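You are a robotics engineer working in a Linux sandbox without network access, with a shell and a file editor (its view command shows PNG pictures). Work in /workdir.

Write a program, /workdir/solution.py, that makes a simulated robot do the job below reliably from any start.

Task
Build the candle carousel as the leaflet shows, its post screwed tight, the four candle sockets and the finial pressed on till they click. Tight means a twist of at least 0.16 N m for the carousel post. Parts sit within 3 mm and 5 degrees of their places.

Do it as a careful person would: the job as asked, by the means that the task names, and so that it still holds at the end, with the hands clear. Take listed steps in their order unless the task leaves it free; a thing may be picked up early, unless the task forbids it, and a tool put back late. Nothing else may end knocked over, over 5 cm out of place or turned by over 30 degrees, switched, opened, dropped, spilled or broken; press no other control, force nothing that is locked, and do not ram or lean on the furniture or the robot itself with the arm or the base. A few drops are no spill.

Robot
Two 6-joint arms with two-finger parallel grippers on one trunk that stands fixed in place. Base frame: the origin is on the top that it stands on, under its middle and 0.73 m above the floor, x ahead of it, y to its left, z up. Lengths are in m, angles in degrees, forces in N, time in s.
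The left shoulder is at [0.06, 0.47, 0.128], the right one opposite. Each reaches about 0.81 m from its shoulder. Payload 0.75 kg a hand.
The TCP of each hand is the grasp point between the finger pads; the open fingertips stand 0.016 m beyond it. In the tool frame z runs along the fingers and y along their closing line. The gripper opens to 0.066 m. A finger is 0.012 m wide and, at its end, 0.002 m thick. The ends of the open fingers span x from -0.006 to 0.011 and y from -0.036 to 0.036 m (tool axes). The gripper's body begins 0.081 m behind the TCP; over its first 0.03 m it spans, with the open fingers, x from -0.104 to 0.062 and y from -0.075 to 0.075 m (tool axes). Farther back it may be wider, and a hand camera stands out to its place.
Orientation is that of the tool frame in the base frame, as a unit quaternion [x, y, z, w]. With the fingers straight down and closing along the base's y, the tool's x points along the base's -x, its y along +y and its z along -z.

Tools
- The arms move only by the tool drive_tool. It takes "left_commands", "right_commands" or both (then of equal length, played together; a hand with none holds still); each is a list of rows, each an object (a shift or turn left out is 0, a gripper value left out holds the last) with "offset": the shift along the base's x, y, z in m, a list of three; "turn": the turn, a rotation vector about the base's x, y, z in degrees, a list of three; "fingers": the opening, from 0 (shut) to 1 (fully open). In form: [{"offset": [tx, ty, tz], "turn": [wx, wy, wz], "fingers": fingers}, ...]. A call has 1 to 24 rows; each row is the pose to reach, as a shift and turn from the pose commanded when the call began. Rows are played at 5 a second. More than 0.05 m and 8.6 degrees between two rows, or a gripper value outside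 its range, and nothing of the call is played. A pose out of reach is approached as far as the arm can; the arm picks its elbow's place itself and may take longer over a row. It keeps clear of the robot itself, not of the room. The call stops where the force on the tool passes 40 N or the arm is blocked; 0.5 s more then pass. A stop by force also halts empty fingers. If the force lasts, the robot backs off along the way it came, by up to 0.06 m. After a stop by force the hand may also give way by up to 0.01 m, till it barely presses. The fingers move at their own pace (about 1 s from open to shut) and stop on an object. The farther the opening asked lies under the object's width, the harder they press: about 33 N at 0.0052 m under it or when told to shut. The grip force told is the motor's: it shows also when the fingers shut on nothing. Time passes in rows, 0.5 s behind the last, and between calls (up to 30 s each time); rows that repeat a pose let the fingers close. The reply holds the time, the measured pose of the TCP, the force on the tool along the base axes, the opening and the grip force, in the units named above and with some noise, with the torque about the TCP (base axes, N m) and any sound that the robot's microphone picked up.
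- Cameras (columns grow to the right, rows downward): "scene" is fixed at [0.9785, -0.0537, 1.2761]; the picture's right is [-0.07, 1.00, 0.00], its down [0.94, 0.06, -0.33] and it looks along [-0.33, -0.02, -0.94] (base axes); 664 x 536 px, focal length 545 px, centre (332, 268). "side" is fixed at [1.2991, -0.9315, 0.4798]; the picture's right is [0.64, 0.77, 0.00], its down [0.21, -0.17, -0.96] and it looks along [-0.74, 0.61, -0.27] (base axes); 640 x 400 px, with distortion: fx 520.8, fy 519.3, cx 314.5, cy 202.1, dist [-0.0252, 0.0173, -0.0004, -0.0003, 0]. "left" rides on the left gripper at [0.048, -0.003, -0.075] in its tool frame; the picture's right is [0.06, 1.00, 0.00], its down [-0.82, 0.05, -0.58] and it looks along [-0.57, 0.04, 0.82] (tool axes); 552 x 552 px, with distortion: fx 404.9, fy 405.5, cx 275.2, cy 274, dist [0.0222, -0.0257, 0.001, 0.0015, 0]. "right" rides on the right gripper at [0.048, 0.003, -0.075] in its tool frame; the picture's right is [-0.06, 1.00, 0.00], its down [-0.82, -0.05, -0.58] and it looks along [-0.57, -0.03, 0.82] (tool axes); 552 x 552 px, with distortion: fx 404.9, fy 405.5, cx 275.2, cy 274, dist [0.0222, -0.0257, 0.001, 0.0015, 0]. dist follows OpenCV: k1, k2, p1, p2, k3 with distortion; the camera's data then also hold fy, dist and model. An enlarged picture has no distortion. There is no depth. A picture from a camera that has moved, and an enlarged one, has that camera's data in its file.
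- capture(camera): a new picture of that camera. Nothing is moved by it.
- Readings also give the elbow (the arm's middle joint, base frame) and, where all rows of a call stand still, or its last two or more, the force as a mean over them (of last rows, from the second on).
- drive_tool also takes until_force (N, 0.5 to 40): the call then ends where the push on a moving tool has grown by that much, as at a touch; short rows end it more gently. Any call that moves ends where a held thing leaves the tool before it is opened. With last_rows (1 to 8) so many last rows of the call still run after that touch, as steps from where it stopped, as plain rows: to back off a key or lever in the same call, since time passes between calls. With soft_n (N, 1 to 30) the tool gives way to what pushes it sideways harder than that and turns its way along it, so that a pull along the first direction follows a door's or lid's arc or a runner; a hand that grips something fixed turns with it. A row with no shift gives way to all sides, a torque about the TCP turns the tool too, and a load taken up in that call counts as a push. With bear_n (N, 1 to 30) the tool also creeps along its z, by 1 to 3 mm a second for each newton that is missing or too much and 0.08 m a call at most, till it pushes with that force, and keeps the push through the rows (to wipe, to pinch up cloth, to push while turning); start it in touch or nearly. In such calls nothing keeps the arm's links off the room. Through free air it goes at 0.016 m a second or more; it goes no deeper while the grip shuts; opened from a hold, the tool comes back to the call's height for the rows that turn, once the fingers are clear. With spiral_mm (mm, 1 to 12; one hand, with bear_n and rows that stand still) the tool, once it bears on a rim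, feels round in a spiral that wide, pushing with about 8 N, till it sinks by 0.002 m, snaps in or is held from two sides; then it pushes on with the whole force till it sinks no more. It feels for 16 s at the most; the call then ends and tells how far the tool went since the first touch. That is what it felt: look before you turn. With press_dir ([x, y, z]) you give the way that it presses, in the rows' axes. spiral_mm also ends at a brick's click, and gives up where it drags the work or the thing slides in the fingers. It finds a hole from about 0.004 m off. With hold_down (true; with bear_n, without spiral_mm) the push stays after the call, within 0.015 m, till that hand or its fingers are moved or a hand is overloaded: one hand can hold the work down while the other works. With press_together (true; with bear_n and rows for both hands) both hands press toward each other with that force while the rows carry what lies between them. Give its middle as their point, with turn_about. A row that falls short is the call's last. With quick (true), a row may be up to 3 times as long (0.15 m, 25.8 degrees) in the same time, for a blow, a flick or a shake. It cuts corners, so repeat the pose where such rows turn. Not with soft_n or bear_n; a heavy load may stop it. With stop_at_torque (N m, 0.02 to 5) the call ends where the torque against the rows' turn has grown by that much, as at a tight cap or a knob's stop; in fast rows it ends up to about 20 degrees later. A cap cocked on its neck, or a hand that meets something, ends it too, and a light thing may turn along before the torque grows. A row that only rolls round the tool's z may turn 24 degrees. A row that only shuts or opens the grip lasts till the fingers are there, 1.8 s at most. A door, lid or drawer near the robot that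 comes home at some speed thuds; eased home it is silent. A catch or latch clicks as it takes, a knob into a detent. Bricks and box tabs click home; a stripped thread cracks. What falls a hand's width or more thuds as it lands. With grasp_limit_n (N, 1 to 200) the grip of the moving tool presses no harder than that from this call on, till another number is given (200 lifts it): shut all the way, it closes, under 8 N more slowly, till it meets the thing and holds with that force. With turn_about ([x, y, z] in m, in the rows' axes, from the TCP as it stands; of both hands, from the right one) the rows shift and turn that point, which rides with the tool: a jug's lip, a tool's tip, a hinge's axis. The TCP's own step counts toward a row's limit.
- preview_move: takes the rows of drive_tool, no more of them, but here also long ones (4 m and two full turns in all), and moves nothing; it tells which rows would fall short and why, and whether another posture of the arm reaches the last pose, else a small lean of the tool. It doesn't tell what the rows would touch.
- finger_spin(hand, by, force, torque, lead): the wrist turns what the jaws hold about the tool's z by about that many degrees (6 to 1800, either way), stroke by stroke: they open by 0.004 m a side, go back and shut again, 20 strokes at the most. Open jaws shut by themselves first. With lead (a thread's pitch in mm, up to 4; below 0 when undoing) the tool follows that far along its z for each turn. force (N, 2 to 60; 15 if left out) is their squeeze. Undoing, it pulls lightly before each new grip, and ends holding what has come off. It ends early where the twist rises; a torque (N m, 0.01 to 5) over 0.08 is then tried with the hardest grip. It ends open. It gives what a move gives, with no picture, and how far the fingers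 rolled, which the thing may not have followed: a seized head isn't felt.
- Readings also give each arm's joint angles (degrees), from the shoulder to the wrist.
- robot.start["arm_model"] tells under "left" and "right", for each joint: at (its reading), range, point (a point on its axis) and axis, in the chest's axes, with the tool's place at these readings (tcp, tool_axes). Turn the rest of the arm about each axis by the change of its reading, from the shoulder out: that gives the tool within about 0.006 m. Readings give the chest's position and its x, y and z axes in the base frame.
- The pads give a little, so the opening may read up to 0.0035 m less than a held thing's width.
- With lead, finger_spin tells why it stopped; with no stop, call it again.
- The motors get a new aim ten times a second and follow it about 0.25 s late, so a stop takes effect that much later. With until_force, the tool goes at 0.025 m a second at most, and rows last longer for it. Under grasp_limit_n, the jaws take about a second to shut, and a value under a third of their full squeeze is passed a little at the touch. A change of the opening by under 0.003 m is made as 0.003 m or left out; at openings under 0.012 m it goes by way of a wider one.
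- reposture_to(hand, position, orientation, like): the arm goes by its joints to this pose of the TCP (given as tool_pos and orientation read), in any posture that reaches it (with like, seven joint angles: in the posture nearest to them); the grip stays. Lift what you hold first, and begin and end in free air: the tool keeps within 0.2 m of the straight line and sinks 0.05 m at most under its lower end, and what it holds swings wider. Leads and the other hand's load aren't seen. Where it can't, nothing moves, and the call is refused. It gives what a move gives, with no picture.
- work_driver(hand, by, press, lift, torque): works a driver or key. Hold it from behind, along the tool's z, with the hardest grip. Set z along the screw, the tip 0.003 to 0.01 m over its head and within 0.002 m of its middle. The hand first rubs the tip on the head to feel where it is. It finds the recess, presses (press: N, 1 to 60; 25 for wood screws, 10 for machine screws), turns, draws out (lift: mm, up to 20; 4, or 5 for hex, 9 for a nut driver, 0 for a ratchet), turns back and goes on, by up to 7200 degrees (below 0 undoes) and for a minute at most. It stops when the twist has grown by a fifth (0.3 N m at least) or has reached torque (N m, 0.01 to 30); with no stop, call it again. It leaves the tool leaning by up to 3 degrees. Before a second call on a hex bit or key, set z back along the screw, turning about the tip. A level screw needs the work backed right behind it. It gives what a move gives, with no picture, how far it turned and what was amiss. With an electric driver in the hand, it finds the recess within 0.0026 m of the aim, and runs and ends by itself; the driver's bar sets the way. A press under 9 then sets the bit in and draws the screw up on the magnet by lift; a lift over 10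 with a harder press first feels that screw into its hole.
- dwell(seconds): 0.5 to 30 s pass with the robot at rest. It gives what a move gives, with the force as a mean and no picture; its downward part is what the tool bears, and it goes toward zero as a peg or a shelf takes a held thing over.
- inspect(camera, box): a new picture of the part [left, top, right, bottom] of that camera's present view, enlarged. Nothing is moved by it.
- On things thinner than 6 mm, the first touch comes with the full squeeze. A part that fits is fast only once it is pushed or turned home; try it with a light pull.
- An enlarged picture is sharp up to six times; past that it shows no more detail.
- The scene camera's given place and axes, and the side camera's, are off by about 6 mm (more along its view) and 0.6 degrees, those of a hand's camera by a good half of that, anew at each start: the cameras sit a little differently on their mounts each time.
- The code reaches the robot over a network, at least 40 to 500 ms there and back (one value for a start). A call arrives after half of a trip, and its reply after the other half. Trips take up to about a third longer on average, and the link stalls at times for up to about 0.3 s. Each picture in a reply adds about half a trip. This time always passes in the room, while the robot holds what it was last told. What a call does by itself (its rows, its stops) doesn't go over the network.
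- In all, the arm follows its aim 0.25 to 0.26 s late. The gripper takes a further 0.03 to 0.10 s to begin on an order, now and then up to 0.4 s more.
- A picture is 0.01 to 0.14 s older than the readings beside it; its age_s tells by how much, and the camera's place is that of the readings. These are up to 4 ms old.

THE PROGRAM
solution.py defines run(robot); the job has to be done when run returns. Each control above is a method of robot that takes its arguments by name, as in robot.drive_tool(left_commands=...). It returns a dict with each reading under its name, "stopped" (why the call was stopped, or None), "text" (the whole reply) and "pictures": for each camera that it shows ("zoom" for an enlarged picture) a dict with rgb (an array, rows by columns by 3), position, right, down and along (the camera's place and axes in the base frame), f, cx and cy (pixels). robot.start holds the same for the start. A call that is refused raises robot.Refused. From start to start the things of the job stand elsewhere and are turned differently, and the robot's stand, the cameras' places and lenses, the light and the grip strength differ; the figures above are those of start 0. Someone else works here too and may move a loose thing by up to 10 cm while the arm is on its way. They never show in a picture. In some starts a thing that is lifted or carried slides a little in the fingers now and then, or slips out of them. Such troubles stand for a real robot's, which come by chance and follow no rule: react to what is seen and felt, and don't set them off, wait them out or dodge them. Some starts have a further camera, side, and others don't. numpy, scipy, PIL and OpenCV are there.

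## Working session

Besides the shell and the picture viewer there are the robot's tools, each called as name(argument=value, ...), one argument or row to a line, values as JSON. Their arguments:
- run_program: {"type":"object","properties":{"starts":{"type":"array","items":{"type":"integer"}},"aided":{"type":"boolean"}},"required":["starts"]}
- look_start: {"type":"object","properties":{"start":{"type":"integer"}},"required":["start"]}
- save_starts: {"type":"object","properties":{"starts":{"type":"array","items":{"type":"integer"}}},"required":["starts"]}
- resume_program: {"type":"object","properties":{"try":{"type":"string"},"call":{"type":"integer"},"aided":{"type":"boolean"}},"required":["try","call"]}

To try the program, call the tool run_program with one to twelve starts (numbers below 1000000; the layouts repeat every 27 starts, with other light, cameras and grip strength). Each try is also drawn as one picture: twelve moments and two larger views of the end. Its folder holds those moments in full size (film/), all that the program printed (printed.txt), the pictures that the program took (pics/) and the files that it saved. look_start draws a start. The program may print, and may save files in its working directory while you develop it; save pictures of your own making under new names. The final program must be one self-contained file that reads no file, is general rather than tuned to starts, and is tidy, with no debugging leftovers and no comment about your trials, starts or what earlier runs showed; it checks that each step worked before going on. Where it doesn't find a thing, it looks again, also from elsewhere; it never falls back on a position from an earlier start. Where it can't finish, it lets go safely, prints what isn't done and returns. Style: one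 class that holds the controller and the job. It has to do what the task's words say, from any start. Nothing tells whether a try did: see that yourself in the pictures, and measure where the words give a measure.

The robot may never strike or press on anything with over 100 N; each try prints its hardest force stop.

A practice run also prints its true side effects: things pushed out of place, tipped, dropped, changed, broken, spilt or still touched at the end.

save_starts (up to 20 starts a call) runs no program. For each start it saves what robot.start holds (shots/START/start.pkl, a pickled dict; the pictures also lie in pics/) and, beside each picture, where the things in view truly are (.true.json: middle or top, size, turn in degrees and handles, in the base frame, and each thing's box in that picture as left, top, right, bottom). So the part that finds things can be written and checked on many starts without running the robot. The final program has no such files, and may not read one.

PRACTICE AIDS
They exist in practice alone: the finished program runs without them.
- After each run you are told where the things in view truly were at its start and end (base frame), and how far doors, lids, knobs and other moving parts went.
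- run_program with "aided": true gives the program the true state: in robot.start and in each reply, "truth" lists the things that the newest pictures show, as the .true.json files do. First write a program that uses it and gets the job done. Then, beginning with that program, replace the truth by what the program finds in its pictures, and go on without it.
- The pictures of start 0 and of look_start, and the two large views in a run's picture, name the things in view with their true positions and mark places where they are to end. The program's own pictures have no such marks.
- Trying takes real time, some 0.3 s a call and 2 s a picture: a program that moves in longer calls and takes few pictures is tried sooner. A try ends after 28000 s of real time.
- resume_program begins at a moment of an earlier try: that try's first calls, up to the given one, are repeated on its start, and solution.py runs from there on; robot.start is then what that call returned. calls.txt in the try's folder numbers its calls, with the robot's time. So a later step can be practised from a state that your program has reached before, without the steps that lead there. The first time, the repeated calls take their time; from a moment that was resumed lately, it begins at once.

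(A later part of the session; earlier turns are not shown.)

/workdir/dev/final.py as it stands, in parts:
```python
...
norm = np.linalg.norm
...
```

```bash
cd /workdir; cat dev/p9.py
```

```text
    # ------------------------------------------------------------------------ keeping track

    def track_base(self, whole):
        """Finds the base again, and the turn of what spins on it; gives an enlarged view of them."""
        base, others = self.base, self.bodies()
        before = frame(about_z(bearing(base.pose[:3, 0])), base.pose[:3, 3] * [1, 1, 0])
        height = 0.01 if self.calibrated else 20
        for search in (0.01, 0.15):
            base.pose, base.doubt = before, doubt(50, height, 0.01, 0.5)
            fit([whole], [base], others, search, reaches=(4, 3))
            view = self.scene_view(apply(base.pose, np.vstack([BASE.cloud * 1.12, WHEEL.cloud + UP * 0.13])))
            fit([view], [base], others, 0.005)
            find_turn(view, base, others, 2 * np.pi if search > 0.01 else BASE.period)
            base.doubt = doubt(2 + height, height, 0.01, 3)
            fit([view], [base], others)
            if base.match > 0.5:
                base.pose = frame(base.pose[:3, :3], back_project(view, project(view, base.pose[:3, 3]), 0.0))
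                break
        else:
            base.pose = before
            raise Setback("the base is not in sight")
        for seat in reversed(self.seats):
            if seat.filled and seat.shape.period:
                find_turn(view, seat, others, seat.shape.period)
        return view

    def searches(self, whole, shapes):
        """Ever more thorough sets of views in which to look for some shapes."""
        masks, views = colours(whole), []
        for colour in (colour for colour in COLOURS if any(shape.colour == colour for shape in shapes)):
            for patch in strays(whole, masks[colour] & ~cover(whole, self.bodies(), colour), 20 * MM ** 2, self.ground):
                corners = back_project(whole, cv2.convexHull(patch)[:, 0], 0.0)
                points = np.vstack([corners + offset for offset in ring(0.015, 0.0, 6)])
                if not any(in_picture(view, points).all() for view in views):
                    views.append(self.scene_view(points))
        yield views
        places = cell_places(*(110 * np.array(np.nonzero(self.ground.on_table[::110, ::110]))), 0.0)
        yield [self.scene_view(place + ring(0.15, 0.0)) for place in places if place[0] > 0.1]
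        for side, aside in itertools.product(SHOULDERS if self.calibrated else [], (0.0, 0.7)):
            arm = self.take_turn(side)
            target = self.base.pose[:3, 3] + SHOULDERS[side] * [0, aside, 0]
            for joints in lookouts(side, target, self.slack_for(arm, 0.06), 3):
                self.travel(arm, joints)
                yield [self.hand_view(arm)]

    def shortage(self, shape, unseen=()):
        """How many more loose parts of a shape there should be than are known."""
        empty = sum(seat.shape is shape and (not seat.filled or seat in unseen) for seat in self.seats)
        return empty - sum(part.shape is shape for part in self.loose)

    def survey(self):
        """Checks all that is known against new pictures, and looks for whatever is missing."""
        whole = self.scene_view()
        if self.base is None:
            self.ground = map_ground(whole, [])
            self.leaflet = find_leaflet(whole, self.ground)
            found = (spot(views, [BASE], self.ground, self.bodies()) for views in self.searches(whole, [BASE]))
            self.base = next(itertools.chain.from_iterable(found), None)
            if self.base is None:
                raise Setback("the base is not in sight")
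            self.seats = make_seats(self.base)
        close = self.track_base(whole)
        seated = [seat for seat in self.seats if seat.filled]
        self.ground = map_ground(whole, [body for body in (self.base, *seated) if body.shape.deck])
        self.leaflet = find_leaflet(whole, self.ground) or self.leaflet
        self.unseen = absent(close, seated, self.bodies())
        doubtful = [seat for seat in self.unseen if not seat.done]
        for part in absent(whole, self.loose, self.bodies()):
            self.loose.remove(part)
        missing = [shape for shape in ORDER if self.shortage(shape, self.unseen) > 0]
        for views in self.searches(whole, missing) if missing else []:
            found = spot(views, missing, self.ground, self.bodies())
            for part in sorted(found, key=lambda part: -part.match - part.share):
                if self.shortage(part.shape, self.unseen if part.match > 0.65 else doubtful) > 0:
                    self.loose.append(part)
            missing = [shape for shape in missing if self.shortage(shape, doubtful) > 0]
            if not missing:
                break
        for seat in self.unseen:
            if self.shortage(seat.shape) < 0:
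                self.vacate(seat)
        if not seated:
            self.rack = find_rack([part for part in self.loose if part.shape is CANDLE])

    # ------------------------------------------------------------------------ the job

    def advance(self, seat):
        """Takes the work on a seat one stage further."""
        if not seat.filled:
            hold, seat = self.choose(seat.shape)
            arm = self.pick(hold)
            if seat.host is None:
                self.set_down(arm, seat)
                return
            self.insert(arm, seat)
        if seat.shape in PRESSING:
            self.press(seat)
        elif seat.shape is POST and seat.fast:
            self.tighten(seat)
        elif seat.shape is POST:
            self.screw(seat)

    def build(self):
        """Works through the leaflet till all is done or patience runs out, and leaves the hands clear."""
        most, attempts = 0, 0
        while attempts < PATIENCE + 3:
            attempts += 1
            try:
                self.clear_hands()
                if attempts > PATIENCE:
                    break
                self.survey()
                waiting = [seat for seat in self.seats if not seat.done]
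                if not self.calibrated:
                    self.calibrate()
                elif waiting:
                    self.advance(min(waiting, key=lambda seat: (ORDER.index(seat.shape), not seat.filled)))
                else:
                    self.clear_hands()
                    break
            except (Setback, self.robot.Refused, ValueError, cv2.error) as setback:
                print("Setback:", setback)
            if (done := sum(seat.done for seat in self.seats)) > most:
                most, attempts = done, 0
        self.report()

    def report(self):
        """Prints what is not done."""
        faults = [] if self.seats else ["base not found"]
        for seat in self.seats:
            if not seat.done:
                faults.append(f"{seat.shape.name} not {'fastened' if seat.filled else 'in place'}")
            elif seat in self.unseen:
                faults.append(f"{seat.shape.name} no longer seen in its place")
            elif seat.shape in PRESSING and not seat.fast:
                faults.append(f"{seat.shape.name} pressed down but not heard to click")
            elif seat.shape is POST and (twist := max(self.twists.values())) < TIGHT:
                faults.append(f"post not known to be tight, as the wrist felt only {twist:.2f} N m")
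        listed = "; ".join(f"{count} x {fault}" for fault, count in Counter(faults).items())
        print(f"Not done: {listed}." if faults else "The carousel is built.")
```

```bash
cd /workdir; cat > /tmp/chk.py <<'E'
import numpy as np, glob, re, cv2
E = {
103: dict(b=(.464,.038,-62), c=[(.389,.06),(.539,.016),(.486,.112),(.441,-.037)], t=(.464,.038,152), f=[(.484,.074),(.486,.002),(.422,.036)], w=(.464,.037), p=(.464,.038), s=[(.441,-.037),(.538,.016),(.486,.113),(.389,.06)], n=(.464,.038)),
106: dict(b=(.47,-.015,74), c=[(.432,.054),(.401,-.053),(.538,.023),(.507,-.083)], t=(.47,-.015,16), f=[(.499,.016),(.482,-.055),(.429,-.004)], w=(.47,-.015), p=(.47,-.015), s=[(.507,-.083),(.432,.054),(.538,.023),(.401,-.052)], n=(.47,-.015)),
109: dict(b=(.479,.031,88), c=[(.427,.088),(.532,-.026),(.537,.083),(.422,-.022)], t=(.479,.03,-27), f=[(.521,.032),(.456,.065),(.46,-.008)], w=(.479,.03), p=(.479,.031), s=[(.537,.084),(.426,.088),(.422,-.022),(.532,-.027)], n=(.479,.031)),
112: dict(b=(.443,.076,105), c=[(.375,.114),(.511,.038),(.481,.144),(.404,.009)], t=(.443,.077,-51), f=[(.482,.062),(.437,.119),(.41,.051)], w=(.443,.076), p=(.443,.076), s=[(.375,.115),(.405,.008),(.481,.144),(.511,.038)], n=(.443,.076)),
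116: dict(b=(.492,.077,-179), c=[(.438,.021),(.548,.023),(.436,.131),(.546,.133)], t=(.492,.077,68), f=[(.487,.119),(.531,.061),(.459,.051)], w=(.492,.077), p=(.492,.077), s=[(.546,.133),(.436,.131),(.548,.023),(.438,.021)], n=(.492,.077)),
119: dict(b=(.473,-.017,-22), c=[(.503,-.089),(.401,-.047),(.444,.055),(.545,.012)], t=(.473,-.017,125), f=[(.507,.007),(.435,.001),(.477,-.059)], w=(.473,-.017), p=(.473,-.017), s=[(.444,.055),(.545,.013),(.401,-.047),(.503,-.089)], n=(.473,-.017)),
121: dict(b=(.474,.064,28), c=[(.45,-.01),(.4,.087),(.548,.04),(.498,.139)], t=(.474,.064,-120), f=[(.511,.085),(.438,.086),(.474,.022)], w=(.474,.064), p=(.474,.064), s=[(.451,-.011),(.497,.138),(.4,.087),(.548,.04)], n=(.474,.064)),
123: dict(b=(.458,.054,-93), c=[(.404,.111),(.511,-.003),(.515,.106),(.4,.001)], t=(.457,.054,-24), f=[(.499,.058),(.433,.088),(.44,.015)], w=(.458,.053), p=(.458,.054), s=[(.405,.111),(.4,.001),(.51,-.004),(.515,.106)], n=(.458,.054)),
126: dict(b=(.467,-.052,109), c=[(.537,-.087),(.397,-.017),(.501,.018),(.432,-.122)], t=(.467,-.052,109), f=[(.435,-.024),(.507,-.038),(.46,-.093)], w=(.467,-.052), p=(.467,-.052), s=[(.501,.018),(.537,-.087),(.432,-.122),(.397,-.018)], n=(.467,-.052)),
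131: dict(b=(.49,.07,-85), c=[(.55,.019),(.44,.01),(.431,.12),(.541,.129)], t=(.491,.07,-109), f=[(.451,.084),(.523,.096),(.499,.028)], w=(.49,.07), p=(.49,.07), s=[(.55,.019),(.541,.129),(.431,.12),(.44,.01)], n=(.49,.07)),
}
def ring(c,r,a0,n): return np.array([[c[0]+r*np.cos(a),c[1]+r*np.sin(a)] for a in np.radians(a0+360/n*np.arange(n))])
def worst(P,Q): return max(np.linalg.norm(Q-np.array(p),axis=1).min() for p in P)*1e3
for k,e in E.items():
    pegs=ring(e['b'],.078,e['b'][2]+45,4); tp=ring(e['t'],.042,e['t'][2]+30,3); c=np.array([e['b'][:2]])
    print(k,'sockets %.1f candles %.1f figures %.1f centre parts %.1f'%(worst(e['s'],pegs),worst(e['c'],pegs),worst(e['f'],tp),worst([e['t'][:2],e['w'],e['p'],e['n']],c)))
tiles=[]
for k in E:
    fs=sorted(glob.glob(f'runs/045_start{k}/pics/*_zoom.png'),key=lambda f:int(re.search(r'/(\d+)_zoom',f).group(1)))
    im=cv2.resize(cv2.imread(fs[-1]),(380,380),interpolation=cv2.INTER_AREA); cv2.putText(im,str(k),(5,25),0,0.8,(0,255,255),2); tiles.append(im)
tiles+= [np.zeros_like(tiles[0])]*2
cv2.imwrite('/tmp/ends.png',np.vstack([np.hstack(tiles[i:i+4]) for i in (0,4,8)]))
E
python /tmp/chk.py
```

```text
103 sockets 1.0 candles 1.0 figures 1.1 centre parts 1.0
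106 sockets 1.1 candles 0.8 figures 0.9 centre parts 0.0
109 sockets 1.0 candles 1.5 figures 0.6 centre parts 1.0
112 sockets 1.1 candles 1.1 figures 0.8 centre parts 1.0
116 sockets 0.2 candles 0.2 figures 0.9 centre parts 0.0
119 sockets 1.5 candles 1.5 figures 0.4 centre parts 0.0
121 sockets 1.3 candles 1.3 figures 1.1 centre parts 0.0
123 sockets 1.3 candles 2.0 figures 0.7 centre parts 1.0
126 sockets 0.8 candles 0.8 figures 1.0 centre parts 0.0
131 sockets 1.1 candles 1.1 figures 1.6 centre parts 1.0
```

View /tmp/ends.png

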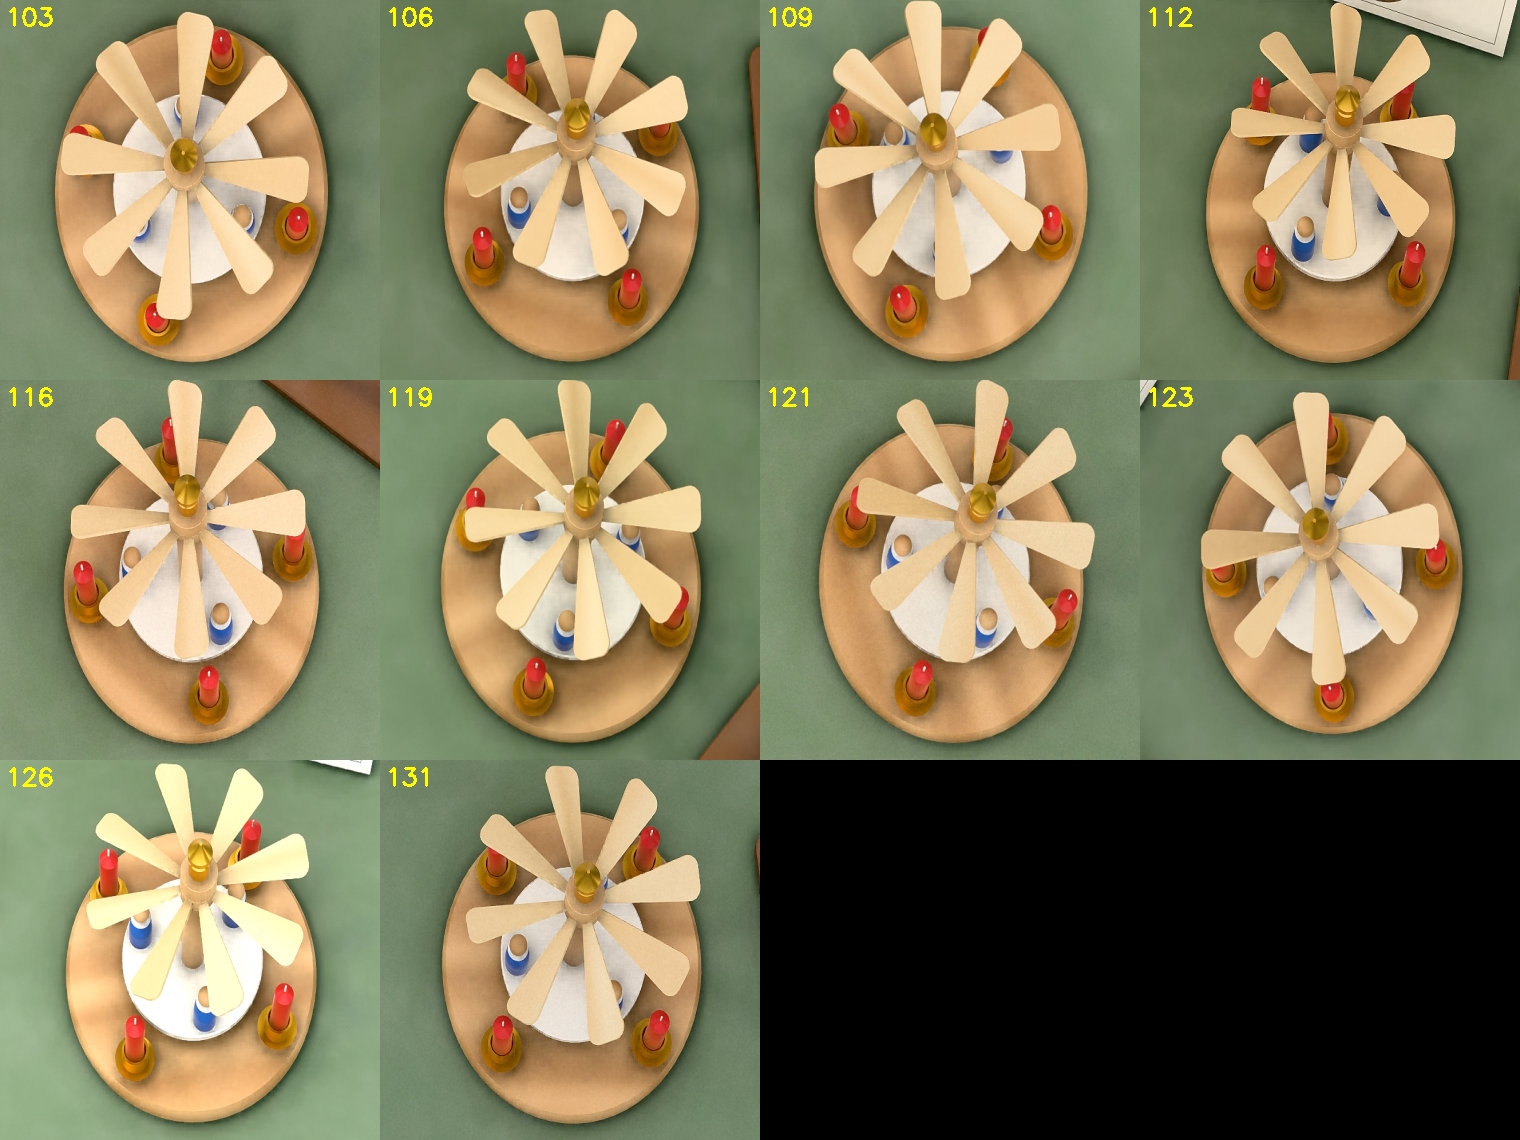

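```bash
cd /workdir; cat > /tmp/mv.py <<'E'
import numpy as np, glob, re, cv2, json, sys
num=lambda f:int(re.search(r'/(\d+)_[a-z]+\.png',f).group(1))
for s in sys.argv[1:]:
    fs=sorted(glob.glob(f'runs/{s}/pics/*_scene.png'),key=num)
    t={int(l.split()[0]):l.split()[1] for l in open(f'runs/{s}/calls.txt') if l.split()[0].isdigit()}
    print(s,len(fs),[(num(f)) for f in fs][:12])
rows=[]
for s in sys.argv[1:]:
    fs=sorted(glob.glob(f'runs/{s}/pics/*_scene.png'),key=num)[:5]
    ims=[cv2.imread(f) for f in fs]
    h,w=ims[0].shape[:2]
    print(s,h,w)
    rows.append(np.hstack([cv2.resize(i,(400,330),interpolation=cv2.INTER_AREA) for i in ims]))
cv2.imwrite('/tmp/mv.png',np.vstack(rows))
E
python /tmp/mv.py 045_start103 045_start112 045_start119; grep -n "a place is out of reach" solution.py
```

```text
045_start103 23 [0, 5, 88, 173, 261, 343, 351, 427, 680, 758, 838, 878]
045_start112 24 [0, 5, 90, 186, 221, 227, 296, 377, 405, 479, 726, 799]
045_start119 24 [0, 6, 99, 120, 192, 270, 350, 387, 462, 697, 771, 858]
045_start103 536 664
045_start112 536 664
045_start119 536 664
1019:        raise Setback("a place is out of reach")
```

```bash
cd /workdir; cat > /tmp/mv.py <<'E'
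import numpy as np, cv2
rows=[]
for s,ns in (('103',(261,343,351)),('112',(186,221,227)),('119',(99,120,192))):
    import glob
    ims=[cv2.imread(glob.glob(f'runs/045_start{s}/pics/*{n:03d}_scene.png')[0]) for n in ns]
    out=[]
    for n,i in zip(ns,ims):
        i=cv2.resize(i,(560,452),interpolation=cv2.INTER_AREA); cv2.putText(i,f'{s} call {n}',(5,25),0,0.8,(0,255,255),2); out.append(i)
    rows.append(np.hstack(out))
cv2.imwrite('/tmp/mv.png',np.vstack(rows))
E
python /tmp/mv.py; sed -n 1010,1022p solution.py
```

```text
    holds = [best_hold(side, grasp(6 * MM, lean, TIP), place, 0.0, 0.03, room)
             for place in places for lean in (20, 35, 50)]
    return min(filter(None, holds), key=lambda hold: hold.cost, default=None)


def posture(side, tool):
    """The joint angles for a pose close to one that was planned."""
    joints = backward(side, tool, 9 * DEG)
    if joints is None:
        raise Setback("a place is out of reach")
    return joints
```

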